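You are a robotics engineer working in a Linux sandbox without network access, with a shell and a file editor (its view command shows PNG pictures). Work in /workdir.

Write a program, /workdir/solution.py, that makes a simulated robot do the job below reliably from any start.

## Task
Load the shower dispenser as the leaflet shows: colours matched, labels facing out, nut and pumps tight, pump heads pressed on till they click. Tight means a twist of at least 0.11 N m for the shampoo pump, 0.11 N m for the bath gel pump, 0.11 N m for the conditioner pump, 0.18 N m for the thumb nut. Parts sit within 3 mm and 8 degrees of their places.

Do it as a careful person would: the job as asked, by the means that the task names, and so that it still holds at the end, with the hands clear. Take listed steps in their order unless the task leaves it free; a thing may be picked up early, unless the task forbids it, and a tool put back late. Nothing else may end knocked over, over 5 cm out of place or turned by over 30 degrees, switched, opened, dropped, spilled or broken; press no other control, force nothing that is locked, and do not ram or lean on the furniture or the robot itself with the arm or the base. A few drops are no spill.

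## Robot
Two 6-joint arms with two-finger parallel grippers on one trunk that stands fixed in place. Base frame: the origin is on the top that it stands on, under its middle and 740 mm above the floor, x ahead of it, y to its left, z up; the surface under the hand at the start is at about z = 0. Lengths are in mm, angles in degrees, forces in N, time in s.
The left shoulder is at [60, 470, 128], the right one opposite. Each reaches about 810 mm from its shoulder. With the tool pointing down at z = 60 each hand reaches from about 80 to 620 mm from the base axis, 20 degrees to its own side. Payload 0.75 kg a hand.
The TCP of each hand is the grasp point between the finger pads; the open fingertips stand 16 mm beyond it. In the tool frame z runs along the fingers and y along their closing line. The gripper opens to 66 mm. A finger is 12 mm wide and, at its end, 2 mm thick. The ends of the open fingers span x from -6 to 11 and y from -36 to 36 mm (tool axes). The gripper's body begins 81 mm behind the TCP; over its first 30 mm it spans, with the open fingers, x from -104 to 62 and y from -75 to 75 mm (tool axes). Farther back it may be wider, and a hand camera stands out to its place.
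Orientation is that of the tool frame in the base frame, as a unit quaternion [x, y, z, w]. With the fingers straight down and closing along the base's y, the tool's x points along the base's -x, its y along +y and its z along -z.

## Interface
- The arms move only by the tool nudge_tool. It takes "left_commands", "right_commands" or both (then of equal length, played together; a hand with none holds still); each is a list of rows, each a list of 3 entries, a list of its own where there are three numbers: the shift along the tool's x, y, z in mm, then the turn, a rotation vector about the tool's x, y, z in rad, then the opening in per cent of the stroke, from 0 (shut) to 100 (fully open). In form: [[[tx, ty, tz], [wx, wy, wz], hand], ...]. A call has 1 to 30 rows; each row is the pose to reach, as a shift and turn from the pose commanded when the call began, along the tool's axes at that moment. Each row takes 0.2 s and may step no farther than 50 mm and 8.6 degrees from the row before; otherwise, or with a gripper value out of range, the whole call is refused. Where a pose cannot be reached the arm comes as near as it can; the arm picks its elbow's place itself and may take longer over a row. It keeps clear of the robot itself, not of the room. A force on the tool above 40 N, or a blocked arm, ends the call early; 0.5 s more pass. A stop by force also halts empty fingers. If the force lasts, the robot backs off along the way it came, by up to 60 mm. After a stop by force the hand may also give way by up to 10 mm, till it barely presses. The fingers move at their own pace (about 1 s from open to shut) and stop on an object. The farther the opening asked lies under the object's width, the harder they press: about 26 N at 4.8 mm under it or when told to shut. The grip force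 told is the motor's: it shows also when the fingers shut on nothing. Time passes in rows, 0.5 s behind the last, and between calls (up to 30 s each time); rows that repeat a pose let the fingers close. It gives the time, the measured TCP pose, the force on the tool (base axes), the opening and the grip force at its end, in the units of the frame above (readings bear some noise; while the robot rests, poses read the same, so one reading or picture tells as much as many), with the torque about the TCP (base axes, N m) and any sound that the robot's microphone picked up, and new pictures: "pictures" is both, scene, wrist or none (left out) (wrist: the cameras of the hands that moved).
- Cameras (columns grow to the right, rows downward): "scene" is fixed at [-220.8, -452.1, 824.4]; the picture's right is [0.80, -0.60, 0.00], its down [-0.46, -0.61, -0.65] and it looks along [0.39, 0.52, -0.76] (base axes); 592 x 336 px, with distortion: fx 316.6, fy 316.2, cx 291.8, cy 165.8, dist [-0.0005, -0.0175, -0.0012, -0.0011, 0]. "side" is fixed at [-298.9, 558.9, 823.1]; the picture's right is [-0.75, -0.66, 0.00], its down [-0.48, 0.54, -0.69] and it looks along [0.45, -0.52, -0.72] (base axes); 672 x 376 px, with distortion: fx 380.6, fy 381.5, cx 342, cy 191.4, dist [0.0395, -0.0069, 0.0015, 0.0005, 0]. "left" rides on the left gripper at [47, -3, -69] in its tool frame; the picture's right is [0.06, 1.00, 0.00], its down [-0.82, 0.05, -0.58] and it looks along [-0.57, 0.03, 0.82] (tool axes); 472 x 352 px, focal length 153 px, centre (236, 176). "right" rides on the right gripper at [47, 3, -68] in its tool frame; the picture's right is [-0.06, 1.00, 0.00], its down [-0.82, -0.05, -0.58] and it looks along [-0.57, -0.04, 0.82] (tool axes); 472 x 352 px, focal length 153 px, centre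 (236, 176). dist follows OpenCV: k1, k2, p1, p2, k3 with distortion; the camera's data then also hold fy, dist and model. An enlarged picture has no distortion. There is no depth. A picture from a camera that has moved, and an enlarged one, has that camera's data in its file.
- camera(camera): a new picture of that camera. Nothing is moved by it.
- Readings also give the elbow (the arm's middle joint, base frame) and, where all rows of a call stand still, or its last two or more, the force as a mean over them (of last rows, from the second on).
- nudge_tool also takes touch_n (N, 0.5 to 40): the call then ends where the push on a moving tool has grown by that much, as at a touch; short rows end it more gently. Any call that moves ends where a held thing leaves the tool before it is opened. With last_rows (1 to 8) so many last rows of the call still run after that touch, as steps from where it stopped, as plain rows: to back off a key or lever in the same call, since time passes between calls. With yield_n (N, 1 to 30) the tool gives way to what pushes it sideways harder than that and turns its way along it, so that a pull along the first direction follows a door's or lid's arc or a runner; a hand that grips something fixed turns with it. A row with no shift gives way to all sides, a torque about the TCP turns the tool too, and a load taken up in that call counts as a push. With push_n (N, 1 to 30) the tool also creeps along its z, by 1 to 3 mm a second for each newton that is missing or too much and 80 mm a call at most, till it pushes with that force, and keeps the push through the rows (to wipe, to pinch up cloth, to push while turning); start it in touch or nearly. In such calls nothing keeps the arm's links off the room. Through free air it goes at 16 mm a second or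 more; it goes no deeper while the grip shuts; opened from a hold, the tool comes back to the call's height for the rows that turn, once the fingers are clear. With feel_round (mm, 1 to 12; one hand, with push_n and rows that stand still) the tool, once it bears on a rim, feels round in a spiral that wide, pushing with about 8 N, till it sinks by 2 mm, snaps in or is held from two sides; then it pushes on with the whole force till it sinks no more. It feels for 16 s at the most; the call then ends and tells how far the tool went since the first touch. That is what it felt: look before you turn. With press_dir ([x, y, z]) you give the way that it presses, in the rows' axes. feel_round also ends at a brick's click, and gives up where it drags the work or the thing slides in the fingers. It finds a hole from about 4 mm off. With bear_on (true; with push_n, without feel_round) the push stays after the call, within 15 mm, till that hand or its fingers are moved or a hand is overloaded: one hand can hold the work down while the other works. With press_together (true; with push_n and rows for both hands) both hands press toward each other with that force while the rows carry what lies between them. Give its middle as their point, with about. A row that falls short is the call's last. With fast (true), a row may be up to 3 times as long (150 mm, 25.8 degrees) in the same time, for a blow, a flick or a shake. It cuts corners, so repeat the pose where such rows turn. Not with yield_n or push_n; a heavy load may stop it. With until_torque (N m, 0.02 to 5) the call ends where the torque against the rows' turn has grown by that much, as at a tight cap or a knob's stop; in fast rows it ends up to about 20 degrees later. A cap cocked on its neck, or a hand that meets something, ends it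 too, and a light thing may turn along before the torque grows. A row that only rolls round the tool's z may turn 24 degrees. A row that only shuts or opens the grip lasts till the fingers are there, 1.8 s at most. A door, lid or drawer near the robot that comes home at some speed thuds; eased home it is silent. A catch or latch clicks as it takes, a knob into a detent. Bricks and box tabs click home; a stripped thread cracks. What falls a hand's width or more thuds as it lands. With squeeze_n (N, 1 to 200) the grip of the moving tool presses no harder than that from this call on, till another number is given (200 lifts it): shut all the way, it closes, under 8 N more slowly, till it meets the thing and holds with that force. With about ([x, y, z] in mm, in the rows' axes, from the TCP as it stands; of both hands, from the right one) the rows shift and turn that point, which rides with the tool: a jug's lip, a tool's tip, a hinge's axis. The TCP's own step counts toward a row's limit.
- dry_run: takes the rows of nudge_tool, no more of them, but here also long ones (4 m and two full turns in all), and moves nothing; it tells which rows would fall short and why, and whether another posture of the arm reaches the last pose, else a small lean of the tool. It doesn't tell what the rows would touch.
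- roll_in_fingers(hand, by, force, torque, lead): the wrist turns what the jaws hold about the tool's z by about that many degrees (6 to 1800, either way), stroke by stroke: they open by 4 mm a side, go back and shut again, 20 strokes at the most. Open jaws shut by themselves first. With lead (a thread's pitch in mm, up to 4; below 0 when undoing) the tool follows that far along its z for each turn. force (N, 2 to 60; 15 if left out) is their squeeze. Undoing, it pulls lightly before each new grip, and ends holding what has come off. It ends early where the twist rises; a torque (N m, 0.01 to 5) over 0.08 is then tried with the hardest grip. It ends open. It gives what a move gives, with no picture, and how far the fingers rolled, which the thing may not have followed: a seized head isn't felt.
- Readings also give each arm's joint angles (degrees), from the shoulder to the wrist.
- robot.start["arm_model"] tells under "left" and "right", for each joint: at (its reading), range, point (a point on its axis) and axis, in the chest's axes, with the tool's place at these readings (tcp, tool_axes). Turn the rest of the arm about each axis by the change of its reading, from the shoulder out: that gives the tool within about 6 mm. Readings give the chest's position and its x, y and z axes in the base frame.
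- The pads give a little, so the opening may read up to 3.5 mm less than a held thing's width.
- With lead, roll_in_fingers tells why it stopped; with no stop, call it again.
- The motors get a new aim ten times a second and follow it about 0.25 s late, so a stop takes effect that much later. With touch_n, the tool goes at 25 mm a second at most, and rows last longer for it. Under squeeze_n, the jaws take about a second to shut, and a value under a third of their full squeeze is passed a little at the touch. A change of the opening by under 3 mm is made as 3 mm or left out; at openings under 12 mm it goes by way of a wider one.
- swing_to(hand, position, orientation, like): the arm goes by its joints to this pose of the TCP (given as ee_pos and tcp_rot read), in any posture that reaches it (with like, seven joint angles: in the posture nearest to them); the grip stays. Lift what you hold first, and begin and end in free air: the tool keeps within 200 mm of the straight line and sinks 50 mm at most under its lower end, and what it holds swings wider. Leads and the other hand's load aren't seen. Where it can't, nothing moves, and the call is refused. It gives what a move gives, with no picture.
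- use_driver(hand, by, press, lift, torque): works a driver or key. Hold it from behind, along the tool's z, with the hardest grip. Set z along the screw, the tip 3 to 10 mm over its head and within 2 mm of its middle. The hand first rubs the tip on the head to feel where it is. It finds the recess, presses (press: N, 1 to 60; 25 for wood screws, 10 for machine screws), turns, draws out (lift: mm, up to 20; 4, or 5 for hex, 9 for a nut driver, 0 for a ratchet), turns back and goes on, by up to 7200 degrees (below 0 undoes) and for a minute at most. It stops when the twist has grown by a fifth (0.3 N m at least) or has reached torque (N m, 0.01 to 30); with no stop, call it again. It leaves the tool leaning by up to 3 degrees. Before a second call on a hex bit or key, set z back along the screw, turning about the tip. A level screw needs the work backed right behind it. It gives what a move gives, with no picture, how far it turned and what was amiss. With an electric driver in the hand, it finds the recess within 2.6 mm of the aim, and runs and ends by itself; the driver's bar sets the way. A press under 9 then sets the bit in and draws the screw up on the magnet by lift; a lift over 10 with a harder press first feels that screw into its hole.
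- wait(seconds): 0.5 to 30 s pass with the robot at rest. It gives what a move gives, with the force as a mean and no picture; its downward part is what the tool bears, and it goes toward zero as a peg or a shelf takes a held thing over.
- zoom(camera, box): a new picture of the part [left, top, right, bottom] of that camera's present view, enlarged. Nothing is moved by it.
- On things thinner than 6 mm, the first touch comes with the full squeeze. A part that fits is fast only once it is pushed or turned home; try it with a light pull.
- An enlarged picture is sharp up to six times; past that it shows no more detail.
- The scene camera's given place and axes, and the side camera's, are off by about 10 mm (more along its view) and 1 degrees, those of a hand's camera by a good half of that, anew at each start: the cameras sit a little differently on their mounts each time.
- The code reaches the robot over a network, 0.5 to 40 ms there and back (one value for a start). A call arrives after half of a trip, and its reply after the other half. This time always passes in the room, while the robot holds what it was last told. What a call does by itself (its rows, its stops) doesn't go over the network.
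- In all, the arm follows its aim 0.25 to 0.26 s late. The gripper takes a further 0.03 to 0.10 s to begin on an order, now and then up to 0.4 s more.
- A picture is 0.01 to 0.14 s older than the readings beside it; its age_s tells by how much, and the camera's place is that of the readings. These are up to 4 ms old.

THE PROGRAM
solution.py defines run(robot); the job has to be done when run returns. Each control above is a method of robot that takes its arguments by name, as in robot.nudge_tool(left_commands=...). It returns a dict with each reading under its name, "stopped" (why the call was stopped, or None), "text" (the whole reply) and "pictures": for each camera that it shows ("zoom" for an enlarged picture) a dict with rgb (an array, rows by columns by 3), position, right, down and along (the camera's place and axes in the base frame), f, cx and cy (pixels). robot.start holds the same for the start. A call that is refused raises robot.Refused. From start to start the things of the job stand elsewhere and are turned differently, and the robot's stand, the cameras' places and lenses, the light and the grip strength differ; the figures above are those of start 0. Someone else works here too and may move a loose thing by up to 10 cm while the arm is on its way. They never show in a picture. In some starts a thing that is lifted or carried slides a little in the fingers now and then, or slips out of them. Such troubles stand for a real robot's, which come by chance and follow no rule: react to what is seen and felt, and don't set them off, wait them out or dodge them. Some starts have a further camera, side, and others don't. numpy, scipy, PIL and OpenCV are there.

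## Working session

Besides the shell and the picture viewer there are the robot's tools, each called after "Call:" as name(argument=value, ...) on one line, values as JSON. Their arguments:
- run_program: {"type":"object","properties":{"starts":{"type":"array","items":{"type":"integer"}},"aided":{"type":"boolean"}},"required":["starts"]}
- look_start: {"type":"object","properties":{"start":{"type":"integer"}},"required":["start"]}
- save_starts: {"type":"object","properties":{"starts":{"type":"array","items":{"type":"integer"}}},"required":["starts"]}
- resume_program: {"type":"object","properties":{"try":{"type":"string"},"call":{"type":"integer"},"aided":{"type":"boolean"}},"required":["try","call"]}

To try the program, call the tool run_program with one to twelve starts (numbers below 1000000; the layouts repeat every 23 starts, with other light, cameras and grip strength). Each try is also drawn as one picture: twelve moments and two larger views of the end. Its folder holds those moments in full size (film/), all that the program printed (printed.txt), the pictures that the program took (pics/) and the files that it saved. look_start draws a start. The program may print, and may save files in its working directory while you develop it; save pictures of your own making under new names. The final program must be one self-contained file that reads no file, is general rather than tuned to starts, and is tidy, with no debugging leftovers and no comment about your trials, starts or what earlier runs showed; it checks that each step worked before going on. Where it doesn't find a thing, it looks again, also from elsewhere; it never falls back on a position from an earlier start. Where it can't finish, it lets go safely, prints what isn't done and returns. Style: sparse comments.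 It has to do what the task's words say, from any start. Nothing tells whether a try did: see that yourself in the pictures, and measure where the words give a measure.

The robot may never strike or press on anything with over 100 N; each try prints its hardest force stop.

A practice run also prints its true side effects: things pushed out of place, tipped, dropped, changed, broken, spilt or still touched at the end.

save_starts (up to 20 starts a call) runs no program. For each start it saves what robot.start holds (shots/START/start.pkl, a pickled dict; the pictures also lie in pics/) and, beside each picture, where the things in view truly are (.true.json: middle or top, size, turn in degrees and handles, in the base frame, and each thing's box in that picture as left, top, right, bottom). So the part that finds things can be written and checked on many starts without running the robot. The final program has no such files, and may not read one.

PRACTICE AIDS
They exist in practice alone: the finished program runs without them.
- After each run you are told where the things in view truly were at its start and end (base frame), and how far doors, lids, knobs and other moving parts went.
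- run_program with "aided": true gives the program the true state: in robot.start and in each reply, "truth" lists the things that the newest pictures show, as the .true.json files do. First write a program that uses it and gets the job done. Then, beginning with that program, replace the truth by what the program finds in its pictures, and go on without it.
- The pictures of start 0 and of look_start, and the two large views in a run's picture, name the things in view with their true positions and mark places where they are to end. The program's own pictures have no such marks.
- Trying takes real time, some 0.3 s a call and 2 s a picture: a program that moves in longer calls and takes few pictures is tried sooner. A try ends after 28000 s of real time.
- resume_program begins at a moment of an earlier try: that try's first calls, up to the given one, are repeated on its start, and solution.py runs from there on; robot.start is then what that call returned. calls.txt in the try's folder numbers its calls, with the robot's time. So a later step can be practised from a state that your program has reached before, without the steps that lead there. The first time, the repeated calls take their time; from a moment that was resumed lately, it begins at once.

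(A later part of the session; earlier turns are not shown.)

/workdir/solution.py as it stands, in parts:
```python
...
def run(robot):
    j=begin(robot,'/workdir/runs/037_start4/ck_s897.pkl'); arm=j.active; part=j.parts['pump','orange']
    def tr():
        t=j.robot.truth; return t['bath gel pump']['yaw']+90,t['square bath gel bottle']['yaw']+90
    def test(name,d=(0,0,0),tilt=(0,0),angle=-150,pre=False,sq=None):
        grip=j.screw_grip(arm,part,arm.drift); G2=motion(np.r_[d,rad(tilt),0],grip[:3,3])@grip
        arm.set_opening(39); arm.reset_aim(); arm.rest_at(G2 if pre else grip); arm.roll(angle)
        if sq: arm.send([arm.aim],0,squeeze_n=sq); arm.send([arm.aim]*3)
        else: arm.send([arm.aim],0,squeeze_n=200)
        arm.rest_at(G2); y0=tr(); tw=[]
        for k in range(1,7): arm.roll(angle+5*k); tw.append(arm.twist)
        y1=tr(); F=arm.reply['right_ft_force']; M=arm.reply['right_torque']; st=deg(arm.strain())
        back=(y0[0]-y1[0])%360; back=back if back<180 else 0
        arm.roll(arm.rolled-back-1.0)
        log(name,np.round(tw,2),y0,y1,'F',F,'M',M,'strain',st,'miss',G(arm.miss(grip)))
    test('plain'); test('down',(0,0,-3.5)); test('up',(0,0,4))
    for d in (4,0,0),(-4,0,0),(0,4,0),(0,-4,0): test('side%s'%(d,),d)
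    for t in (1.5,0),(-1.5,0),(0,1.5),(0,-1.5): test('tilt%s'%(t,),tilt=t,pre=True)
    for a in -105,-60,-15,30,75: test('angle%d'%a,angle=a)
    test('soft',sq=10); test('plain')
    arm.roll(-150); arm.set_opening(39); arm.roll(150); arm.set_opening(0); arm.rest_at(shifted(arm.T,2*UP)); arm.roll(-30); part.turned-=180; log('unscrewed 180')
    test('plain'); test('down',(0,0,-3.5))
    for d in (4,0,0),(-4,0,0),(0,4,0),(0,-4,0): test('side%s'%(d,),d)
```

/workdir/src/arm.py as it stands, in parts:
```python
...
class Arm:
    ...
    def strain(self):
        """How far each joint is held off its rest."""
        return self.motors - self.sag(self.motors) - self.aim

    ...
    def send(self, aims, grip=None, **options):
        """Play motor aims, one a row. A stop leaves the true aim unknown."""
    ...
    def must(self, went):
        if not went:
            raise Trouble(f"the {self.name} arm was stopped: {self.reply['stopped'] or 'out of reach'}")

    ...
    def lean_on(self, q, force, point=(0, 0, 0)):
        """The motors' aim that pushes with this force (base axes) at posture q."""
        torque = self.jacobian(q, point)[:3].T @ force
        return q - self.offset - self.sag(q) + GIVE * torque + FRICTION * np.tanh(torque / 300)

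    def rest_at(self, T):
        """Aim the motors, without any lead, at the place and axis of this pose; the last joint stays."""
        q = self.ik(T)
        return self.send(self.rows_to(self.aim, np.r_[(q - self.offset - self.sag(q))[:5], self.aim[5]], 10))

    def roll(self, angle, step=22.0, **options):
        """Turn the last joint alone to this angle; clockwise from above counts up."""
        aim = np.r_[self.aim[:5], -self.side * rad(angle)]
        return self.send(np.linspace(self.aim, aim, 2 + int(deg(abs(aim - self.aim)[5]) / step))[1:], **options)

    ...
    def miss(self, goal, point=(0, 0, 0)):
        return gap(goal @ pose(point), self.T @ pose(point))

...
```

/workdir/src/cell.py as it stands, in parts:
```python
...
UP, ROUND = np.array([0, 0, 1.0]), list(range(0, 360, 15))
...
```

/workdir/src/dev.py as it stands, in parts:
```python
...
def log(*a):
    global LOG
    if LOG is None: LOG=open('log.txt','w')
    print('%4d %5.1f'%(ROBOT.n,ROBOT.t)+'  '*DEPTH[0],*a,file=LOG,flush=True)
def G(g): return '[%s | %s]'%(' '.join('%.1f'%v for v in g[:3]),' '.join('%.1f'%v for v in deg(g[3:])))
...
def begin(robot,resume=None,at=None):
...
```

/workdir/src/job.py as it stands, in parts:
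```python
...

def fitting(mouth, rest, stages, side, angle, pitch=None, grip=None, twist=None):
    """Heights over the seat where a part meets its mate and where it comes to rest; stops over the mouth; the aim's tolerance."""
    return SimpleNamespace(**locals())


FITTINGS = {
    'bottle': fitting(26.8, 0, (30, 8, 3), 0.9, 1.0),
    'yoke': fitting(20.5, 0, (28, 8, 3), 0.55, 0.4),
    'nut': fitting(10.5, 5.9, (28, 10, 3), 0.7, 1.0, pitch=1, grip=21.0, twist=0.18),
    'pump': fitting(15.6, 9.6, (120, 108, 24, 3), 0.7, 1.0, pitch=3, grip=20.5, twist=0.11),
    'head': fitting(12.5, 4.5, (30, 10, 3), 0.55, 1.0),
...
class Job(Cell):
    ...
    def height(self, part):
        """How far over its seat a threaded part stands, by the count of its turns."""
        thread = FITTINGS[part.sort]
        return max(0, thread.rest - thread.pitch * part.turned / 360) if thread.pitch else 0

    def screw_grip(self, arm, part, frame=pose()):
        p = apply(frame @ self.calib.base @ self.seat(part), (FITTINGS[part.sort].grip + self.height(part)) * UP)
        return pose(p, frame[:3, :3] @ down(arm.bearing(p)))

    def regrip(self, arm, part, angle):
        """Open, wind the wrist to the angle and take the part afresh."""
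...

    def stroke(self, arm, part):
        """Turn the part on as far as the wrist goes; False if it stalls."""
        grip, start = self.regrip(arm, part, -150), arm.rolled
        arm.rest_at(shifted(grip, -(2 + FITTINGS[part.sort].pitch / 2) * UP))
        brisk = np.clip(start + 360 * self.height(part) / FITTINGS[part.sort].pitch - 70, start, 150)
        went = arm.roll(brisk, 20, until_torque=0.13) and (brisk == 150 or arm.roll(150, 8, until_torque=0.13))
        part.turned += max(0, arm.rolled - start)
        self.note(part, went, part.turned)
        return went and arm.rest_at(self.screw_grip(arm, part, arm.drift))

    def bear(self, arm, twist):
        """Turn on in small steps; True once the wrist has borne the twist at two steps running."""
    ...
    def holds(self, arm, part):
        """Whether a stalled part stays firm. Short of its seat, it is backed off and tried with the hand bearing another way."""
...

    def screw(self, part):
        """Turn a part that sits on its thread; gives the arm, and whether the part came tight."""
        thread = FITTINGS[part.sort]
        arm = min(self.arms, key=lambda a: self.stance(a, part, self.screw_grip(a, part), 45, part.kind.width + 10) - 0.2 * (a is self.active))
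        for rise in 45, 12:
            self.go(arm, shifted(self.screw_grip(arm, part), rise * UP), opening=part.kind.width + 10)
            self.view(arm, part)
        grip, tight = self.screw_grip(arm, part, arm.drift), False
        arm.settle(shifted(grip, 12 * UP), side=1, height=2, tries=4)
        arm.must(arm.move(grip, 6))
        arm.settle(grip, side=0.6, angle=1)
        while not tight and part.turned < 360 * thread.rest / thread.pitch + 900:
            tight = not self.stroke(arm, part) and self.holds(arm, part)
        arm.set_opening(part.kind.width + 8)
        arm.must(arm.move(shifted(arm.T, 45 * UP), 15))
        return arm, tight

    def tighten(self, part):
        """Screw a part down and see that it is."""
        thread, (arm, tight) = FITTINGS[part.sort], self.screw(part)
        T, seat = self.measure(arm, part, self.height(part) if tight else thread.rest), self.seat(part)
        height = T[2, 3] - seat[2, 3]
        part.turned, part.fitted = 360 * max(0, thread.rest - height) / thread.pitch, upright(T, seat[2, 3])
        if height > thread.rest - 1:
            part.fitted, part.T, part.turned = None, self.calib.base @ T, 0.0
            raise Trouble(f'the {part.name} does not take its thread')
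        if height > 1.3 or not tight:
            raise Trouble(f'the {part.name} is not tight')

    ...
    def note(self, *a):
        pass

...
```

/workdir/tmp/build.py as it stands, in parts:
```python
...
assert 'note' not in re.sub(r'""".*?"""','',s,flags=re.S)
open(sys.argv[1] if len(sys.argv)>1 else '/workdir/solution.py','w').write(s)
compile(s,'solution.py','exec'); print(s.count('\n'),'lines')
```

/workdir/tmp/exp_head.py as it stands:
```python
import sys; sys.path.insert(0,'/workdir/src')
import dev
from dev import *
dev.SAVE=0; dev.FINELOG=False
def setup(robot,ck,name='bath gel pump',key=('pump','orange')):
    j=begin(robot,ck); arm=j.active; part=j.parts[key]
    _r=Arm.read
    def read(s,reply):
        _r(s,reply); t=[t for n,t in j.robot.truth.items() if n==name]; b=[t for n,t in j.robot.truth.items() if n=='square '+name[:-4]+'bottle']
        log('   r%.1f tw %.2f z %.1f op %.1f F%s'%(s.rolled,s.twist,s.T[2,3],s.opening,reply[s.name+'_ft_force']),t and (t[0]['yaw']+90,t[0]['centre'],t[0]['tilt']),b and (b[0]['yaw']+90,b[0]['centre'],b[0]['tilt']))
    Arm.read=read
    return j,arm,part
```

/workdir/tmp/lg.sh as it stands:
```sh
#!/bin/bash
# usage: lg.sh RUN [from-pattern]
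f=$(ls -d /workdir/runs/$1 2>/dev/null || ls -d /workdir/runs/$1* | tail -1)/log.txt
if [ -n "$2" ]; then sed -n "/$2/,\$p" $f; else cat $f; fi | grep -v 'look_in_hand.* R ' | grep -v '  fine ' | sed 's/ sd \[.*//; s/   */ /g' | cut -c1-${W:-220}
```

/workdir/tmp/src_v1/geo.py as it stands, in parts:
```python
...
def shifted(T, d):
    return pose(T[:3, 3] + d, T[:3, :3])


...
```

```bash
cd /workdir; W=250 tmp/lg.sh 039_start4 | grep -v 'note\|set_op'
```

```text
 662 621.5 plain [0.15 0.12 0.22 0.27 0.04 0.29] (211.0, -2.0) (185.0, -3.0) F [0.2, -6.1, -0.4] M [0.1, 0.03, 0.3] strain [-0.12 -0.21 0.1 -0.27 -0.02 -1.88] miss [-1.7 0.7 -1.1 | 0.3 -0.3 -149.7]
 674 631.6 down [0.16 0.19 0.25 0.28 0.31 0.41] (211.0, 2.0) (189.0, -3.0) F [-0.3, -6.2, 1.3] M [0.02, -0.1, 0.36] strain [-0.25 -0.51 -0.16 -0.3 0.13 -2.61] miss [-2.3 0.1 -1.1 | 0.1 0.2 -147.0]
 686 640.9 up [0.09 0.08 0.06 0.09 0.08 0.09] (212.0, 3.0) (183.0, -3.0) F [-0.7, -7.0, -8.8] M [0.41, -0.1, 0.1] strain [-0.19 -0.1 0.54 -0.1 -0.45 -0.58] miss [-1.0 1.0 -2.1 | 0.3 -0.6 -152.1]
 698 650.2 side(4, 0, 0) [0.17 0.22 0.13 0.11 0.09 0.1 ] (212.0, 1.0) (183.0, -2.0) F [-0.3, 1.3, 4.2] M [-0.11, -0.19, 0.04] strain [ 0.19 -0.43 0.28 -0.15 -0.15 -0.63] miss [-2.5 0.4 -2.0 | 0.1 -0.1 -151.7]
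 710 659.6 side(-4, 0, 0) [0.16 0.22 0.23 0.25 0.3 0.4 ] (212.0, 2.0) (190.0, -2.0) F [4.2, 9.6, 6.6] M [-0.35, -0.02, 0.41] strain [-0.44 -0.18 -0.05 -0.5 -0.14 -2.57] miss [-0.7 1.0 -1.7 | 0.4 -0.2 -146.5]
 722 669.0 side(0, 4, 0) [0.12 0.2 0.22 0.22 0.31 0.4 ] (211.0, 2.0) (191.0, -1.0) F [-1.1, -13.4, -0.5] M [0.15, -0.14, 0.39] strain [-0.24 -0.55 0.5 -0.34 0.23 -2.52] miss [-2.1 -0.5 -1.7 | 0.3 -0.7 -144.4]
 734 678.7 side(0, -4, 0) [0.04 0.09 0.06 0.03 0.02 0.05] (211.0, 1.0) (181.0, -1.0) F [4.2, 10.7, 0.8] M [-0.13, 0.11, 0.04] strain [-0.15 0.31 -0.22 -0.16 -0.45 -0.32] miss [-1.8 1.2 1.0 | 0.2 0.2 -152.6]
 746 688.2 tilt(1.5, 0) [0.17 0.17 0.2 0.14 0.04 0.09] (213.0, 0.0) (183.0, -2.0) F [2.2, 7.6, 1.7] M [-0.47, 0.0, 0.02] strain [-0.36 0.39 -0.03 -0.34 0.01 -0.6 ] miss [-2.6 -0.0 2.7 | -0.1 1.1 -152.4]
 758 697.7 tilt(-1.5, 0) [0.14 0.2 0.23 0.25 0.22 0.48] (213.0, 2.0) (189.0, -3.0) F [0.5, -3.4, 1.0] M [-0.19, 0.09, 0.45] strain [-0.05 -0.43 0.17 -0.07 0.04 -3.09] miss [-1.1 1.1 -2.5 | 0.7 -2.1 -149.8]
 770 707.3 tilt(0, 1.5) [0.14 0.24 0.3 0.25 0.26 0.46] (213.0, 1.0) (189.0, -3.0) F [1.9, -1.3, -0.1] M [0.32, -0.01, 0.42] strain [-0.19 0.24 -0.08 -0.24 0.03 -2.96] miss [-2.3 0.5 1.3 | -1.5 -1.4 -148.3]
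 782 716.6 tilt(0, -1.5) [0.09 0.2 0.2 0.28 0.22 0.39] (213.0, 2.0) (189.0, -3.0) F [0.3, -5.2, -3.6] M [0.33, -0.05, 0.42] strain [-0.14 0.56 0.09 -0.18 0.08 -2.49] miss [-1.3 0.4 4.6 | 2.2 -0.8 -149.3]
 794 726.6 angle-105 [0.18 0.22 0.25 0.09 0.06 0.06] (213.0, 2.0) (183.0, -2.0) F [0.4, -1.0, -2.9] M [0.12, 0.08, 0.06] strain [ 0.03 0.31 0.17 0.01 -0.02 -0.41] miss [0.4 1.1 3.1 | 0.4 -1.0 -107.2]
 806 736.8 angle-60 [0.06 0.21 0.03 0.07 0.05 0.09] (213.0, 3.0) (184.0, -3.0) F [0.8, 3.1, 0.0] M [-0.03, 0.05, 0.05] strain [ 0. 0.31 0.01 -0.15 -0.11 -0.57] miss [-0.2 0.1 2.3 | 0.2 -0.5 -62.1]
 818 746.6 angle-15 [0.14 0.07 0.09 0.06 0.05 0.11] (213.0, 2.0) (183.0, -2.0) F [1.2, 4.9, -0.1] M [-0.31, 0.01, 0.02] strain [-0.15 0.26 0.02 -0.12 -0.03 -0.7 ] miss [-1.0 0.1 2.0 | 0.2 -0.2 -18.3]
 830 756.4 angle30 [0.13 0.13 0.22 0.25 0.26 0.61] (214.0, 1.0) (189.0, -3.0) F [3.5, 8.7, 4.1] M [-0.31, 0.07, 0.56] strain [-0.22 0.17 0.07 -0.21 -0.08 -3.9 ] miss [-2.1 0.4 1.6 | 0.1 0.2 29.1]
 842 766.1 angle75 [0.18 0.16 0.21 0.26 0.25 0.31] (214.0, 2.0) (189.0, -3.0) F [2.1, 7.2, 2.8] M [-0.34, 0.0, 0.28] strain [ 0.01 0.12 0.14 -0.2 -0.02 -1.98] miss [-0.4 0.8 1.4 | 0.1 0.5 76.1]
 855 779.4 soft [0.11 0.19 0.21 0.22 0.26 0.3 ] (214.0, 2.0) (189.0, -3.0) F [0.2, -2.9, 0.0] M [0.17, -0.05, 0.25] strain [-0.18 0.08 0.04 -0.16 0.09 -1.9 ] miss [-1.2 1.0 0.7 | 0.2 -0.9 -148.6]
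 867 788.8 plain [0.15 0.21 0.23 0.23 0.33 0.39] (210.0, 2.0) (189.0, -3.0) F [2.2, 3.2, 2.3] M [-0.25, 0.05, 0.35] strain [-0.19 0.07 -0.08 -0.3 0.1 -2.49] miss [-2.1 0.4 -0.0 | 0.3 -0.6 -146.0]
 873 797.8 unscrewed 180
 885 808.1 plain [0.07 0.09 0.11 0.08 0.06 0.08] (36.0, 2.0) (6.0, -2.0) F [1.0, -0.6, -1.4] M [0.29, -0.05, 0.1] strain [-0.22 -0.04 0.02 -0.11 -0.04 -0.49] miss [-1.4 0.1 -0.2 | 0.2 -0.4 -153.1]
 897 817.8 down [0.11 0.12 0.07 0.06 0.09 0.1 ] (36.0, 1.0) (7.0, 0.0) F [1.8, 8.1, 6.9] M [-0.35, 0.04, 0.01] strain [-0.13 -0.28 -0.25 -0.17 0.24 -0.65] miss [-1.2 -0.1 -0.0 | 0.2 -0.1 -152.2]
 909 827.1 side(4, 0, 0) [ 0.06 -0.01 0.03 0.06 0.06 0.05] (36.0, 0.0) (7.0, -1.0) F [-1.3, -4.8, 0.6] M [-0.29, 0.16, 0.01] strain [ 0.28 -0.28 0.42 0.03 -0.03 -0.29] miss [-1.7 1.3 -0.2 | -0.0 -0.7 -151.4]
 921 836.5 side(-4, 0, 0) [0.08 0.08 0.05 0.09 0.05 0.06] (36.0, 0.0) (6.0, 0.0) F [0.8, -2.9, -4.8] M [0.38, 0.05, 0.07] strain [-0.52 0.16 -0.25 -0.14 0.2 -0.39] miss [-0.5 0.6 -0.3 | 0.3 -0.7 -153.0]
 933 845.6 side(0, 4, 0) [0.04 0.07 0.11 0.07 0.07 0.06] (37.0, 0.0) (7.0, 0.0) F [-1.7, -11.6, 0.1] M [0.04, -0.13, 0.07] strain [-0.11 -0.44 0.62 -0.17 0.17 -0.39] miss [-0.6 -0.3 -0.4 | 0.3 -1.3 -153.1]
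 945 854.9 side(0, -4, 0) [0.03 0.12 0.09 0.09 0.09 0.06] (40.0, 0.0) (10.0, -1.0) F [4.0, 13.2, 2.2] M [-0.17, 0.05, 0.01] strain [-0.16 0.46 -0.29 -0.07 -0.44 -0.4 ] miss [-1.6 1.0 1.8 | 0.0 -0.1 -152.9]
```

```bash
cd /workdir; python - <<'E'
s=open('solution.py').read()
s=s[:s.index("    test('plain'); test('down'")]+'''    for d in (0,-2,0),(0,-8,0),(0,-12,0),(2,0,0),(8,0,0),(12,0,0),(3,-3,0),(8,-8,0),(-6,-6,0),(6,6,0),(0,0,8),(0,6,8): test('side%s'%(d,),d)
    grip=j.screw_grip(arm,part,arm.drift); j.regrip(arm,part,-150); arm.rest_at(shifted(grip,[0,-5,0])); tw=[]
    for k in range(1,31):
        arm.roll(-150+10*k); tw.append((round(arm.twist,2),)+tr())
        if arm.twist>.45: break
    log(' '.join('%.2f:%d/%d'%t for t in tw))
'''
open('solution.py','w').write(s)
E
```

```text
(no output)
```

Call:
resume_program(try="runs/037_start4", call=650, aided=true)

```text
start 4: the program ran to its end; ended at 752 s after 177 calls; force stops 0; side effects: hk pump b is still touched; picture: runs/040_start4/film.png
truly, at the start (base frame, mm): square shampoo bottle middle [302.0, 197.0, 63.0], turned -95.0 degrees; square bath gel bottle middle [179.0, 120.0, 63.0], turned -82.0 degrees; square conditioner bottle middle [215.0, 323.0, 63.0], turned -94.0 degrees; locking yoke middle [63.0, 221.0, 17.0], turned -64.0 degrees; thumb nut middle [60.0, -104.0, 8.0], turned -63.0 degrees; shampoo pump middle [220.0, -382.0, 79.0], turned -90.0 degrees; bath gel pump middle [220.0, -258.0, 79.0], turned -90.0 degrees; conditioner pump middle [220.0, -320.0, 79.0], turned -90.0 degrees; shampoo pump head middle [91.0, -293.0, 11.0], turned -69.0 degrees; bath gel pump head middle [5.0, -343.0, 11.0], turned -61.0 degrees; conditioner pump head middle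 [125.0, -193.0, 11.0], turned -118.0 degrees; leaflet middle [457.0, -84.0, 133.0], turned -75.0 degrees
truly, at the end (base frame, mm): square shampoo bottle middle [160.0, 10.0, 71.0], turned -92.0 degrees; square bath gel bottle middle [160.0, -51.0, 71.0], turned -89.0 degrees; square conditioner bottle middle [160.0, -110.0, 71.0], turned -90.0 degrees; locking yoke middle [182.0, -49.0, 116.0], turned -89.0 degrees; thumb nut middle [212.0, -50.0, 126.0], turned 113.0 degrees; shampoo pump middle [160.0, 10.0, 85.0], turned -119.0 degrees; bath gel pump middle [160.0, -51.0, 85.0], turned -147.0 degrees; conditioner pump middle [220.0, -320.0, 79.0], turned -90.0 degrees; shampoo pump head middle [91.0, -293.0, 11.0], turned -69.0 degrees; bath gel pump head middle [5.0, -343.0, 11.0], turned -61.0 degrees; conditioner pump head middle [125.0, -193.0, 11.0], turned -118.0 degrees; leaflet middle [457.0, -84.0, 133.0], turned -75.0 degrees
```

```bash
cd /workdir; W=650 tmp/lg.sh 040_start4 | grep -v 'note\|set_op'
```

```text
 662 621.5 side(0, -2, 0) [0.15 0.13 0.2 0.27 0.09 0.06] (211.0, -2.0) (182.0, -3.0) F [1.6, 6.0, 4.1] M [-0.19, 0.07, 0.02] strain [-0.07 0.03 -0.24 -0.3 -0.07 -0.41] miss [-1.5 0.8 -1.1 | 0.4 -0.1 -152.0]
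 674 631.4 side(0, -8, 0) [0.05 0.05 0.08 0.11 0.06 0.07] (212.0, -2.0) (183.0, -2.0) F [2.9, 13.0, -0.4] M [0.08, -0.09, 0.04] strain [ 0.12 0.25 -0.56 -0.08 -0.85 -0.47] miss [-0.7 2.5 -1.1 | -0.1 1.0 -151.7]
 686 640.9 side(0, -12, 0) [0.08 0.06 0.1 0.07 0.12 0.09] (212.0, -2.0) (186.0, -1.0) F [5.5, 25.4, -0.6] M [-0.3, -0.12, 0.04] strain [ 0.2 0.45 -0.96 -0.06 -1.35 -0.59] miss [-0.7 2.7 -1.7 | -0.2 2.0 -148.7]
 698 650.4 side(2, 0, 0) [0.15 0.09 0.07 0.07 0.09 0.1 ] (213.0, -1.0) (184.0, -2.0) F [0.4, 0.1, 4.4] M [-0.4, -0.04, 0.01] strain [ 0.02 -0.54 0.22 -0.13 -0.01 -0.66] miss [-1.8 0.8 -3.1 | 0.2 0.0 -151.5]
 710 659.7 side(8, 0, 0) [0.17 0.11 0.04 0.1 0.09 0.1 ] (212.0, 2.0) (183.0, -1.0) F [-2.2, -0.1, 3.8] M [-0.44, 0.06, 0.03] strain [ 0.62 -0.36 0.27 0.16 0.15 -0.66] miss [-2.5 0.4 -1.6 | -0.1 -0.5 -151.6]
 722 669.1 side(12, 0, 0) [0.05 0.09 0.07 0.08 0.06 0.11] (213.0, 0.0) (184.0, 0.0) F [-3.8, -8.0, -0.3] M [0.16, -0.16, 0.08] strain [ 0.97 -0.33 0.24 0.23 0.25 -0.68] miss [-3.4 -0.3 -1.5 | -0.3 -0.7 -151.3]
 734 678.9 side(3, -3, 0) [ 0.1 0.08 0.23 0.04 0.03 -0. ] (213.0, 0.0) (183.0, -3.0) F [2.8, 13.9, 2.7] M [-0.11, 0.16, 0.04] strain [ 0.18 0.41 -0.24 0.01 -0.15 0.02] miss [-1.8 1.0 1.6 | -0.0 -0.6 -151.9]
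 746 688.4 side(8, -8, 0) [0.07 0.08 0.05 0.08 0.11 0.08] (213.0, 2.0) (183.0, 2.0) F [1.1, 12.4, -0.3] M [-0.31, -0.06, 0.1] strain [ 0.9 0.56 -0.58 0.34 -0.39 -0.48] miss [-1.4 2.2 1.2 | -0.2 0.3 -152.4]
 758 698.0 side(-6, -6, 0) [0.11 0.1 0.07 0.05 0.04 0.09] (215.0, 2.0) (186.0, 2.0) F [5.1, 12.2, 0.4] M [-0.15, -0.03, 0.02] strain [-0.6 0.21 -0.59 -0.48 -0.75 -0.55] miss [-0.8 1.8 -1.6 | 0.4 1.2 -152.1]
 770 707.7 side(6, 6, 0) [0.17 0.22 0.1 0.07 0.06 0.09] (214.0, 1.0) (186.0, 0.0) F [-4.4, -17.1, 2.1] M [-0.01, 0.05, 0.05] strain [ 0.37 -0.8 0.76 0.03 0.82 -0.57] miss [-1.7 -0.5 -2.4 | 0.1 -1.7 -150.7]
 782 717.3 side(0, 0, 8) [0.17 0.18 0.21 0.06 0.08 0.07] (215.0, 1.0) (186.0, -1.0) F [2.0, 0.6, -16.7] M [0.39, 0.0, 0.1] strain [-0.1 1.05 0.81 -0.09 -0.53 -0.42] miss [-0.7 1.8 3.8 | 0.3 -2.4 -151.4]
 794 726.8 side(0, 6, 8) [0.14 0.22 0.24 0.25 0.29 0.34] (215.0, 1.0) (189.0, -3.0) F [0.9, -8.5, -12.6] M [0.39, 0.08, 0.34] strain [-0.54 0.66 0.84 -0.38 0.11 -2.18] miss [-3.5 -1.6 1.0 | 0.6 -2.5 -149.9]
 827 752.4 0.05:206/2 -0.00:195/2 0.01:186/2 0.06:176/2 0.09:166/2 0.01:155/2 0.08:146/2 0.04:136/2 0.08:126/2 0.11:116/1 0.07:106/1 0.11:96/1 0.03:86/1 0.12:76/1 0.08:66/1 0.11:56/1 0.14:46/1 0.11:36/1 0.11:27/1 0.11:17/1 0.14:7/1 0.15:-3/1 0.15:-13/1 0.16:-23/1 0.11:-33/1 0.18:-43/1 0.31:-52/1 0.50:-57/1
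```

```bash
cd /workdir; cat > solution.py <<'E'
exec(open('/workdir/tmp/exp_head.py').read())
def run(robot):
    j=begin(robot,'/workdir/runs/037_start4/ck_s897.pkl'); arm=j.active; part=j.parts['pump','orange']
    def tr():
        t=j.robot.truth; return t['bath gel pump']['yaw']+90,t['square bath gel bottle']['yaw']+90
    def test(name,f,angle=-150):
        grip=j.regrip(arm,part,angle)
        arm.send([np.r_[arm.lean_on(arm.q,np.array(f))[:5],arm.aim[5]]]); y0=tr(); tw=[]
        for k in range(1,7): arm.roll(angle+5*k); tw.append(arm.twist)
        y1=tr(); F=arm.reply['right_ft_force']; M=arm.reply['right_torque']; st=deg(arm.strain())
        back=(y0[0]-y1[0])%360; back=back if back<180 else 0
        arm.roll(arm.rolled-back-1.0); arm.rest_at(grip)
        log(name,np.round(tw,2),y0,y1,'F',F,'M',M,'strain',st,'miss',G(arm.miss(grip)))
    test('zero',[0,0,0.])
    for F in 4,8:
        for a in range(0,360,45): test('%dN %d'%(F,a),rz(rad(a))@[F,0,0])
E
```

```text
(no output)
```

Call:
resume_program(try="runs/037_start4", call=650, aided=true)

```text
start 4: the program ran to its end; ended at 786 s after 221 calls; force stops 0; side effects: hk pump b is still touched; picture: runs/041_start4/film.png
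truly, at the start (base frame, mm): square shampoo bottle middle [302.0, 197.0, 63.0], turned -95.0 degrees; square bath gel bottle middle [179.0, 120.0, 63.0], turned -82.0 degrees; square conditioner bottle middle [215.0, 323.0, 63.0], turned -94.0 degrees; locking yoke middle [63.0, 221.0, 17.0], turned -64.0 degrees; thumb nut middle [60.0, -104.0, 8.0], turned -63.0 degrees; shampoo pump middle [220.0, -382.0, 79.0], turned -90.0 degrees; bath gel pump middle [220.0, -258.0, 79.0], turned -90.0 degrees; conditioner pump middle [220.0, -320.0, 79.0], turned -90.0 degrees; shampoo pump head middle [91.0, -293.0, 11.0], turned -69.0 degrees; bath gel pump head middle [5.0, -343.0, 11.0], turned -61.0 degrees; conditioner pump head middle [125.0, -193.0, 11.0], turned -118.0 degrees; leaflet middle [457.0, -84.0, 133.0], turned -75.0 degrees
truly, at the end (base frame, mm): square shampoo bottle middle [160.0, 10.0, 71.0], turned -92.0 degrees; square bath gel bottle middle [160.0, -50.0, 71.0], turned -91.0 degrees; square conditioner bottle middle [160.0, -110.0, 71.0], turned -90.0 degrees; locking yoke middle [182.0, -49.0, 116.0], turned -89.0 degrees; thumb nut middle [212.0, -50.0, 126.0], turned 113.0 degrees; shampoo pump middle [160.0, 10.0, 85.0], turned -119.0 degrees; bath gel pump middle [160.0, -50.0, 87.0], turned 128.0 degrees; conditioner pump middle [220.0, -320.0, 79.0], turned -90.0 degrees; shampoo pump head middle [91.0, -293.0, 11.0], turned -69.0 degrees; bath gel pump head middle [5.0, -343.0, 11.0], turned -61.0 degrees; conditioner pump head middle [125.0, -193.0, 11.0], turned -118.0 degrees; leaflet middle [457.0, -84.0, 133.0], turned -75.0 degrees
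```

```bash
cd /workdir; W=650 tmp/lg.sh 041_start4 | grep -v 'note\|set_op'
```

```text
 663 622.4 zero [0.17 0.13 0.2 0.28 0.04 0.08] (211.0, -2.0) (183.0, -3.0) F [-0.6, -4.6, 0.0] M [0.24, -0.15, 0.06] strain [ 0.02 0.04 -0.03 -0.11 0.1 -0.48] miss [-1.7 0.8 -1.1 | 0.5 -0.4 -151.5]
 676 633.0 4N 0 [0.1 0.06 0.09 0.08 0.08 0.09] (211.0, 1.0) (182.0, 0.0) F [-3.8, -2.8, -0.6] M [-0.1, 0.0, 0.02] strain [ 0.91 -0.05 0.38 0.33 0.07 -0.59] miss [-2.4 -0.1 -1.1 | 0.4 0.0 -152.2]
 689 643.0 4N 45 [0.16 0.21 0.07 0.1 0.22 0.42] (212.0, 0.0) (187.0, -2.0) F [-4.4, -13.6, -6.4] M [0.14, -0.04, 0.45] strain [ 0.5 -0.08 0.71 0.1 0.42 -2.66] miss [-2.4 0.0 -0.1 | 0.3 -0.1 -150.1]
 702 653.1 4N 90 [0.17 0.2 0.1 0.18 0.06 0.09] (212.0, 0.0) (183.0, 0.0) F [-1.5, -6.9, -0.8] M [-0.56, -0.12, 0.02] strain [-0.27 -0.02 0.64 -0.26 0.47 -0.59] miss [-1.1 0.2 -0.3 | 0.2 -0.6 -151.6]
 715 663.3 4N 135 [0.2 0.22 0.31 0.27 0.4 0.53] (212.0, 0.0) (191.0, -1.0) F [2.2, -12.7, -5.8] M [-0.07, 0.04, 0.47] strain [-0.84 0.04 0.48 -0.54 0.39 -3.4 ] miss [-1.2 -0.3 0.0 | 0.1 -0.6 -146.6]
 728 673.3 4N 180 [0.15 0.19 0.18 0.22 0.39 0.46] (212.0, 0.0) (189.0, -3.0) F [2.9, -2.2, -0.3] M [0.38, 0.03, 0.5] strain [-0.9 0. -0.36 -0.64 0.08 -2.92] miss [-0.6 0.5 -0.0 | 0.3 -0.8 -148.2]
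 741 683.7 4N 225 [0.03 0.04 0.04 0.07 0.07 0.02] (211.0, 0.0) (182.0, 0.0) F [5.4, 15.9, 5.5] M [-0.11, 0.31, 0.01] strain [-0.55 -0.05 -0.44 -0.32 -0.57 -0.11] miss [-0.2 1.3 -0.0 | 0.2 -0.7 -152.1]
 754 693.7 4N 270 [0.05 0.03 0.08 0.02 0.05 0.1 ] (211.0, 0.0) (182.0, -1.0) F [1.5, 12.3, 2.9] M [0.05, 0.14, 0.02] strain [ 0.26 0. -0.5 0.04 -0.61 -0.62] miss [-1.3 1.8 -0.3 | 0.2 -0.5 -152.4]
 767 704.0 4N 315 [0.09 0.1 0.09 0.1 0.07 0.06] (212.0, -1.0) (182.0, -1.0) F [-2.3, 0.5, -0.9] M [0.37, -0.05, 0.06] strain [ 0.8 -0.15 -0.19 0.35 -0.62 -0.41] miss [-1.0 2.1 -0.1 | 0.3 -0.4 -153.2]
 780 714.3 8N 0 [0.15 0.09 0.08 0.11 0.05 0.1 ] (213.0, 0.0) (184.0, -1.0) F [-7.4, -8.8, -7.1] M [0.15, -0.11, 0.06] strain [ 1.65 -0.04 0.52 0.81 0.18 -0.63] miss [-1.9 1.1 -0.2 | 0.5 -0.2 -152.2]
 793 724.7 8N 45 [0.06 0.06 0.06 0.04 0.06 0.02] (214.0, 0.0) (185.0, 0.0) F [-5.5, -11.7, 0.3] M [-0.36, 0.07, 0.02] strain [ 1.13 0.1 0.52 0.33 1.05 -0.16] miss [-1.9 0.1 -0.1 | 0.3 -0.6 -151.8]
 806 734.8 8N 90 [0.1 0.1 0.09 0.06 0.08 0.08] (215.0, 0.0) (186.0, 0.0) F [-1.0, -10.7, -0.8] M [-0.61, -0.06, 0.04] strain [-0.45 -0.15 0.9 -0.39 0.97 -0.52] miss [-1.8 0.0 0.2 | 0.4 -0.6 -152.1]
 819 745.2 8N 135 [0.07 0.09 0.06 0.06 0.09 0.1 ] (215.0, 0.0) (186.0, 0.0) F [3.0, -8.4, -3.0] M [-0.51, -0.24, 0.1] strain [-1.56 -0.05 0.69 -0.81 0.56 -0.66] miss [-1.7 0.2 0.2 | 0.2 -0.7 -152.5]
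 832 755.5 8N 180 [0.06 0.04 0.11 0.11 0.06 0.1 ] (216.0, 0.0) (187.0, 1.0) F [6.4, 5.3, -0.5] M [0.32, -0.07, 0.05] strain [-1.77 0.09 -0.54 -0.88 -0.26 -0.62] miss [-1.1 0.9 0.1 | 0.1 -0.8 -152.3]
 845 765.7 8N 225 [0.06 0.09 0.02 0.03 0.05 0.08] (216.0, 0.0) (186.0, 0.0) F [7.3, 16.3, 5.8] M [-0.07, 0.2, 0.0] strain [-0.92 0.15 -0.82 -0.49 -0.78 -0.49] miss [-0.1 1.3 -0.3 | 0.0 -0.7 -153.3]
 858 775.9 8N 270 [0.09 0.11 0.04 0.06 0.08 0.08] (217.0, 0.0) (187.0, -1.0) F [1.5, 9.6, 1.0] M [0.56, 0.21, 0.04] strain [ 0.33 0.13 -0.79 0.26 -0.8 -0.51] miss [-1.2 1.7 -0.4 | 0.2 -0.6 -153.2]
 871 786.4 8N 315 [ 0.14 0.14 0.04 0.06 -0. 0.01] (217.0, 0.0) (187.0, -2.0) F [-0.5, 15.8, 4.5] M [0.01, 0.37, -0.01] strain [ 1.48 0.1 -0.62 0.71 -0.57 -0.09] miss [-1.4 1.7 -0.1 | 0.2 -0.3 -152.4]
```

```bash
cd /workdir; cat tmp/sub.py; python - <<'E'
import sys; sys.path.insert(0,'tmp')
s=open('src/job.py').read()
a=s.index("    def stroke(self, arm, part):"); b=s.index("    def screw(self, part):")
s=s[:a]+'''    def bear(self, arm, limit, twist, steps=1):
        """Turn on little by little; True once the wrist has borne the twist at so many steps running."""
        borne = 0
        for angle in np.arange(arm.rolled + 5, min(limit, 168), 5):
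            arm.must(arm.roll(angle))
            borne = borne + 1 if arm.twist > twist else 0
            self.note(arm.held, angle)
            if borne == steps:
                return True
        return False

    def draw_up(self, arm, part):
        """Turn a part that is near its seat; True if it comes tight.

        A thread can bind short of the seat and then runs on when borne on from the side, so it must stall from three sides."""
        firm, q, stalls = max(0.21, FITTINGS[part.sort].twist + 0.06), arm.q, []
        for k in range(8):
            arm.must(arm.push(q, rz(2.1 * k) @ [0, -8, -1]))
            if not self.bear(arm, 163, firm):
                break
            stalls.append(arm.rolled)
            self.note(part, k, arm.rolled)
            if k > 1 and np.ptp(stalls[-3:]) < 20:
                return arm.push(q, np.zeros(3)) and self.bear(arm, arm.rolled + 30, firm, 2)
            arm.must(arm.roll(max(-168, arm.rolled - 25)))
        return False

    def stroke(self, arm, part):
        """Take the part afresh and turn it as far as the wrist goes; True if it comes tight."""
        thread, grip, start = FITTINGS[part.sort], self.regrip(arm, part, -135), arm.rolled
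        brisk, tight = min(160, start + 360 * (self.height(part) - thread.slow) / thread.pitch), False
        if brisk > start + 20 and not part.stiff:
            arm.rest_at(shifted(grip, -(2 + thread.pitch / 2) * UP))
            part.stiff = not arm.roll(brisk, 20, until_torque=0.13)
        if arm.rolled < 140 and not arm.lost:
            tight = self.draw_up(arm, part)
        part.turned += max(0, arm.rolled - start)
        self.note(part, tight, part.turned)
        if not arm.lost:
            arm.rest_at(self.screw_grip(arm, part, arm.drift))
        return tight

'''+s[b:]
s=s.replace('''        grip, tight = self.screw_grip(arm, part, arm.drift), False
''','''        grip, part.stiff = self.screw_grip(arm, part, arm.drift), False
''').replace('''        while not tight and part.turned < 360 * thread.rest / thread.pitch + 900:
            tight = not self.stroke(arm, part) and self.holds(arm, part)
''','''        tight = any(self.stroke(arm, part) for _ in range(int(1.25 * thread.rest / thread.pitch) + 4))
''').replace("if height > 1.3 or not tight:","if height > 2 or not tight:")
s=s.replace("pitch=None, grip=None, twist=None):","pitch=None, grip=None, twist=None, slow=None):").replace("twist=0.18),","twist=0.18, slow=0.1),").replace("twist=0.11),","twist=0.11, slow=2.2),")
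open('src/job.py','w').write(s)
s=open('src/arm.py').read()
s=s.replace('''    def rest_at(self, T):''','''    def push(self, q, force):
        """Bear on what is gripped at posture q; the last joint stays."""
        return self.send([np.r_[self.lean_on(q, force)[:5], self.aim[5]]])

    def rest_at(self, T):''')
open('src/arm.py','w').write(s)
E
grep -n 'label_signs\|> recover\|> take\|note measure\|note slide_in\|== ' runs/036_start7/log.txt | sed 's/ tq .*F \[[^]]*\]//; s/   */ /g' | cut -c1-190 | head -90
```

```text
def sub(f,a,b,n=1):
    f='/workdir/src/'+f if '/' not in f else f
    s=open(f).read(); assert s.count(a)==n,(f,a[:70],s.count(a)); open(f,'w').write(s.replace(a,b))
def cut(f,a,b,new):
    """replace from the start of a up to (not including) b"""
    f='/workdir/src/'+f if '/' not in f else f
    s=open(f).read(); assert s.count(a)==1,(f,a[:70],s.count(a)); i=s.index(a); k=s.index(b,i+1) if b else len(s); open(f,'w').write(s[:i]+new+s[k:])
55: 75 78.7 == checkpoint survey call 75
65: 82 93.1 note label_signs [0.83 0.05 0. 0.05] [1.42 2.07 0. 0.6 ] [262.0, 213.0, 63.0] [0.0, 126.0] 9.0 0
67: 84 93.1 > take left conditioner bottle {T([ 0. 0.5 96.3] y90 l160), 42, 8, T([0. 0. 0.] y0 l0)}
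105: 135 125.6 note slide_in 19.73 22.25 [159.0, -111.0, 92.0] [28.0, 155.0] -1.0 1
106: 136 126.7 note slide_in 12.65 11.94 [159.0, -111.0, 81.0] [18.0, 145.0] 0.0 1
107: 137 127.6 note slide_in 5.57 4.94 [159.0, -111.0, 74.0] [11.0, 138.0] 0.0 1
108: 138 128.5 note slide_in -1.5 1.91 [160.0, -112.0, 71.0] [8.0, 135.0] 0.0 1
119: 147 135.1 note measure 0.88 [ 0.69 -0.79 0.24] [-0.41 -0.44 0.25] [160.0, -110.0, 71.0] [8.0, 134.0] 0.0 0
120: 147 135.1 note label_signs [1.17 0. 0. 0.01] [0.63 0. 0. 0.53] [160.0, -110.0, 71.0] [8.0, 134.0] 0.0 0
121: 147 135.1 == done conditioner bottle
122: 147 135.1 == checkpoint bottle_pink call 147
131: 152 138.6 note label_signs [0.02 0. 0.05 0.03] [0.79 0. 3.92 0.96] [111.0, 126.0, 63.0] [0.0, 126.0] 2.0 0
134: 156 141.7 note label_signs [0.03 1.02 0.05 0.04] [0.79 0.63 3.94 0.96] [111.0, 126.0, 63.0] [0.0, 126.0] 2.0 0
136: 158 141.7 > take left bath gel bottle {T([-0. -2.4 96. ] y90 l180), 42, 8, T([0. 0. 0.] y0 l0)}
179: 217 177.5 note slide_in 19.73 22.6 [161.0, -50.0, 90.0] [27.0, 153.0] 0.0 0
180: 218 178.6 note slide_in 12.65 10.61 [161.0, -50.0, 78.0] [15.0, 141.0] 0.0 1
181: 219 179.5 note slide_in 5.57 4.62 [160.0, -50.0, 72.0] [9.0, 135.0] 0.0 1
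182: 220 180.4 note slide_in -1.5 3.7 [161.0, -50.0, 71.0] [8.0, 134.0] 0.0 0
195: 231 186.2 note slide_in 19.73 15.0 [160.0, -50.0, 83.0] [20.0, 146.0] 0.0 1
196: 232 186.9 note slide_in 12.65 9.2 [160.0, -50.0, 77.0] [14.0, 140.0] 0.0 1
197: 233 187.6 note slide_in 5.57 3.37 [160.0, -50.0, 71.0] [8.0, 135.0] 0.0 1
198: 234 188.5 note slide_in -1.5 3.15 [161.0, -50.0, 71.0] [8.0, 134.0] 0.0 0
211: 244 193.7 note slide_in 19.73 17.04 [161.0, -51.0, 85.0] [22.0, 148.0] 0.0 1
212: 245 194.6 note slide_in 12.65 10.83 [161.0, -51.0, 79.0] [16.0, 142.0] 0.0 1
213: 246 195.5 note slide_in 5.57 3.62 [161.0, -51.0, 72.0] [8.0, 135.0] 0.0 1
214: 247 196.4 note slide_in -1.5 3.1 [161.0, -51.0, 71.0] [8.0, 134.0] 0.0 0
237: 275 210.9 note slide_in 19.73 19.67 [161.0, -49.0, 88.0] [25.0, 151.0] 0.0 0
238: 276 211.8 note slide_in 12.65 11.18 [161.0, -49.0, 79.0] [16.0, 142.0] 0.0 0
239: 277 212.7 note slide_in 5.57 4.96 [161.0, -49.0, 73.0] [10.0, 136.0] 0.0 0
240: 278 213.7 note slide_in -1.5 3.15 [160.0, -49.0, 71.0] [8.0, 134.0] 0.0 0
253: 289 219.7 note slide_in 19.73 22.54 [161.0, -52.0, 90.0] [27.0, 154.0] 0.0 1
254: 290 220.8 note slide_in 12.65 11.78 [161.0, -52.0, 80.0] [16.0, 143.0] 0.0 1
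255: 291 221.7 note slide_in 5.57 3.67 [161.0, -52.0, 71.0] [8.0, 135.0] 0.0 1
256: 292 222.6 note slide_in -1.5 3.54 [161.0, -52.0, 71.0] [8.0, 135.0] 0.0 1
274: 306 228.6 note slide_in 19.73 23.16 [160.0, -50.0, 91.0] [28.0, 154.0] 0.0 0
275: 307 229.8 note slide_in 12.65 11.46 [160.0, -51.0, 80.0] [16.0, 143.0] 0.0 0
276: 308 230.7 note slide_in 5.57 3.87 [159.0, -50.0, 72.0] [9.0, 135.0] 0.0 1
277: 309 231.6 note slide_in -1.5 3.06 [160.0, -51.0, 71.0] [8.0, 134.0] 0.0 0
300: 336 245.2 note slide_in 19.73 15.97 [160.0, -50.0, 84.0] [20.0, 147.0] 0.0 1
301: 337 246.0 note slide_in 12.65 10.06 [161.0, -50.0, 78.0] [14.0, 141.0] 0.0 1
302: 338 246.9 note slide_in 5.57 3.75 [161.0, -50.0, 72.0] [8.0, 135.0] 0.0 1
303: 339 247.8 note slide_in -1.5 3.4 [161.0, -50.0, 71.0] [8.0, 134.0] 0.0 0
305: 340 249.5 > recover bath gel bottle the bath gel bottle does not go in
322: 357 263.7 note label_signs [0. 0. 0. 0.] [0. 0. 0. 0.] [112.0, 124.0, 63.0] [0.0, 126.0] 2.0 0
325: 361 266.6 note label_signs [1.01 0. 0. 0. ] [0.62 0. 0. 0. ] [112.0, 124.0, 63.0] [0.0, 126.0] 2.0 0
327: 363 266.6 > take left bath gel bottle {T([ 0. 0.5 96.3] y90 l160), 42, 8, T([0. 0. 0.] y0 l0)}
365: 404 290.4 note slide_in 19.73 19.07 [159.0, -50.0, 90.0] [27.0, 154.0] 0.0 1
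366: 405 291.3 note slide_in 12.65 11.35 [160.0, -50.0, 82.0] [19.0, 146.0] 0.0 1
367: 406 292.2 note slide_in 5.57 4.94 [160.0, -50.0, 76.0] [13.0, 139.0] 0.0 1
368: 407 293.1 note slide_in -1.5 0.12 [160.0, -51.0, 71.0] [8.0, 135.0] 0.0 1
379: 416 300.9 note measure 0.87 [ 1.09 -1.09 0.38] [-0.12 -0.12 -0.03] [160.0, -51.0, 71.0] [8.0, 134.0] 0.0 0
380: 416 300.9 note label_signs [1.17 0. 0. 0.06] [0.63 0. 0. 0.6 ] [160.0, -51.0, 71.0] [8.0, 134.0] 0.0 0
381: 416 300.9 == done bath gel bottle
382: 416 300.9 == checkpoint bottle_orange call 416
391: 421 304.8 note label_signs [0. 0.06 0.79 0.05] [0. 0.64 0.73 3.39] [182.0, 196.0, 63.0] [0.0, 126.0] 18.0 0
393: 423 304.8 > take left shampoo bottle {T([-0. -2.4 96. ] y90 l180), 42, 8, T([0. 0. 0.] y0 l0)}
421: 454 325.2 note slide_in 19.73 20.37 [159.0, 12.0, 91.0] [27.0, 154.0] 0.0 1
422: 455 326.1 note slide_in 12.65 13.57 [159.0, 12.0, 84.0] [20.0, 147.0] 0.0 1
423: 456 327.2 note slide_in 5.57 6.06 [159.0, 12.0, 77.0] [13.0, 140.0] 0.0 1
424: 457 328.1 note slide_in -1.5 0.93 [159.0, 12.0, 71.0] [8.0, 135.0] 0.0 1
435: 466 336.1 note measure 0.66 [-0.05 -2.22 -0.71] [-0.89 -0.01 0.03] [159.0, 10.0, 71.0] [8.0, 134.0] 0.0 0
436: 466 336.1 note label_signs [-0.18 0. 0. 0.03] [0.65 0. 0. 0.31] [159.0, 10.0, 71.0] [8.0, 134.0] 0.0 0
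437: 466 336.1 > recover shampoo bottle the label of the shampoo bottle does not face out
446: 473 343.6 note label_signs [-0.29 0. 0. 0.04] [0.65 0. 0. 0.31] [159.0, 10.0, 71.0] [8.0, 134.0] 0.0 0
449: 477 347.1 note label_signs [-0.33 0. 0. 0. ] [0.65 0. 0. 0.31] [159.0, 10.0, 71.0] [8.0, 134.0] 0.0 0
452: 481 350.8 note label_signs [-0.29 0. 0.09 0.19] [0.66 0. 0.63 0.32] [159.0, 10.0, 71.0] [8.0, 134.0] 0.0 0
455: 485 353.4 note label_signs [-0.31 0. 0.14 0.11] [0.66 0. 0.64 0.97] [159.0, 10.0, 71.0] [8.0, 134.0] 0.0 0
458: 489 357.0 note label_signs [1.19 0. 0.41 0.35] [1.3 0. 0.63 0.93] [159.0, 10.0, 71.0] [8.0, 134.0] 0.0 0
460: 490 357.0 > take left shampoo bottle {T([-0. -2.4 96. ] y90 l180), 42, 8, T([0. 0. 0.] y0 l0)}
493: 523 376.0 note slide_in 19.73 25.14 [160.0, 12.0, 96.0] [32.0, 160.0] 0.0 3
511: 545 387.5 note slide_in 19.73 24.89 [160.0, 13.0, 97.0] [33.0, 160.0] 0.0 2
524: 555 391.8 note slide_in 19.73 21.77 [160.0, 11.0, 94.0] [30.0, 157.0] 0.0 1
525: 556 392.9 note slide_in 12.65 13.95 [159.0, 10.0, 86.0] [22.0, 149.0] 0.0 1
526: 557 394.0 note slide_in 5.57 6.53 [159.0, 11.0, 78.0] [15.0, 142.0] 0.0 1
527: 558 395.1 note slide_in -1.5 -0.5 [159.0, 11.0, 71.0] [8.0, 135.0] 0.0 1
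538: 567 403.1 note measure 0.58 [-1.16 -1.29 1.79] [-0.24 0.96 0.86] [160.0, 11.0, 71.0] [8.0, 134.0] 0.0 0
539: 567 403.1 note label_signs [-0.24 0. 0. 0.5 ] [0.64 0. 0. 0.31] [160.0, 11.0, 71.0] [8.0, 134.0] 0.0 0
540: 567 403.1 > recover shampoo bottle the label of the shampoo bottle does not face out
549: 574 410.9 note label_signs [-0.26 0. 0. 0.33] [0.64 0. 0. 0.32] [160.0, 11.0, 71.0] [8.0, 134.0] 0.0 0
551: 576 410.9 > take left shampoo bottle {T([-0. -2.4 96. ] y90 l180), 42, 8, T([0. 0. 0.] y0 l0)}
579: 606 431.5 note slide_in 19.73 26.79 [161.0, 13.0, 96.0] [33.0, 160.0] 90.0 2
607: 655 458.6 note slide_in 19.73 26.27 [160.0, 14.0, 97.0] [33.0, 160.0] 90.0 1
625: 682 473.3 note slide_in 19.73 22.27 [160.0, 11.0, 93.0] [30.0, 156.0] 90.0 0
626: 683 474.5 note slide_in 12.65 15.01 [159.0, 11.0, 86.0] [23.0, 149.0] 90.0 0
627: 684 475.6 note slide_in 5.57 6.51 [159.0, 11.0, 77.0] [14.0, 140.0] 90.0 0
628: 685 476.7 note slide_in -1.5 0.28 [159.0, 11.0, 71.0] [8.0, 134.0] 90.0 0
639: 694 484.6 note measure 0.54 [-0.95 -1.65 1.83] [-0.33 0.73 0.42] [159.0, 11.0, 71.0] [8.0, 134.0] 90.0 0
640: 694 484.6 note label_signs [-0.5 0. 0. 0.5] [0.64 0. 0. 0.33] [159.0, 11.0, 71.0] [8.0, 134.0] 90.0 0
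641: 694 484.6 > recover shampoo bottle the label of the shampoo bottle does not face out
650: 701 492.2 note label_signs [-0.59 0. 0. 0.35] [0.64 0. 0. 0.34] [159.0, 11.0, 71.0] [8.0, 134.0] 90.0 0
```

```bash
cd /workdir; ls runs/036_start7/pics | grep -E '^(46[4-7]|47[2-9]|48[0-9]|69[3-5])' | grep png; cat tmp/mont.py
```

```text
465_zoom.png
474_zoom.png
477_zoom.png
478_zoom.png
479_zoom.png
482_zoom.png
483_zoom.png
484_zoom.png
486_zoom.png
487_zoom.png
488_zoom.png
694_zoom.png
695_zoom.png
import sys,glob,cv2,numpy as np
d=sys.argv[1]; ims=[]
for n in sys.argv[2:]:
    for f in sorted(glob.glob(f'{d}/pics/{int(n):03d}_*.png'))[:1]:
        im=cv2.resize(cv2.imread(f),(400,298)); cv2.putText(im,n,(4,16),0,0.55,(0,0,255),2); ims.append(im)
while len(ims)%4: ims.append(ims[0]*0)
cv2.imwrite('/workdir/tmp/a.png',np.vstack([np.hstack(ims[i:i+4]) for i in range(0,len(ims),4)]))
```

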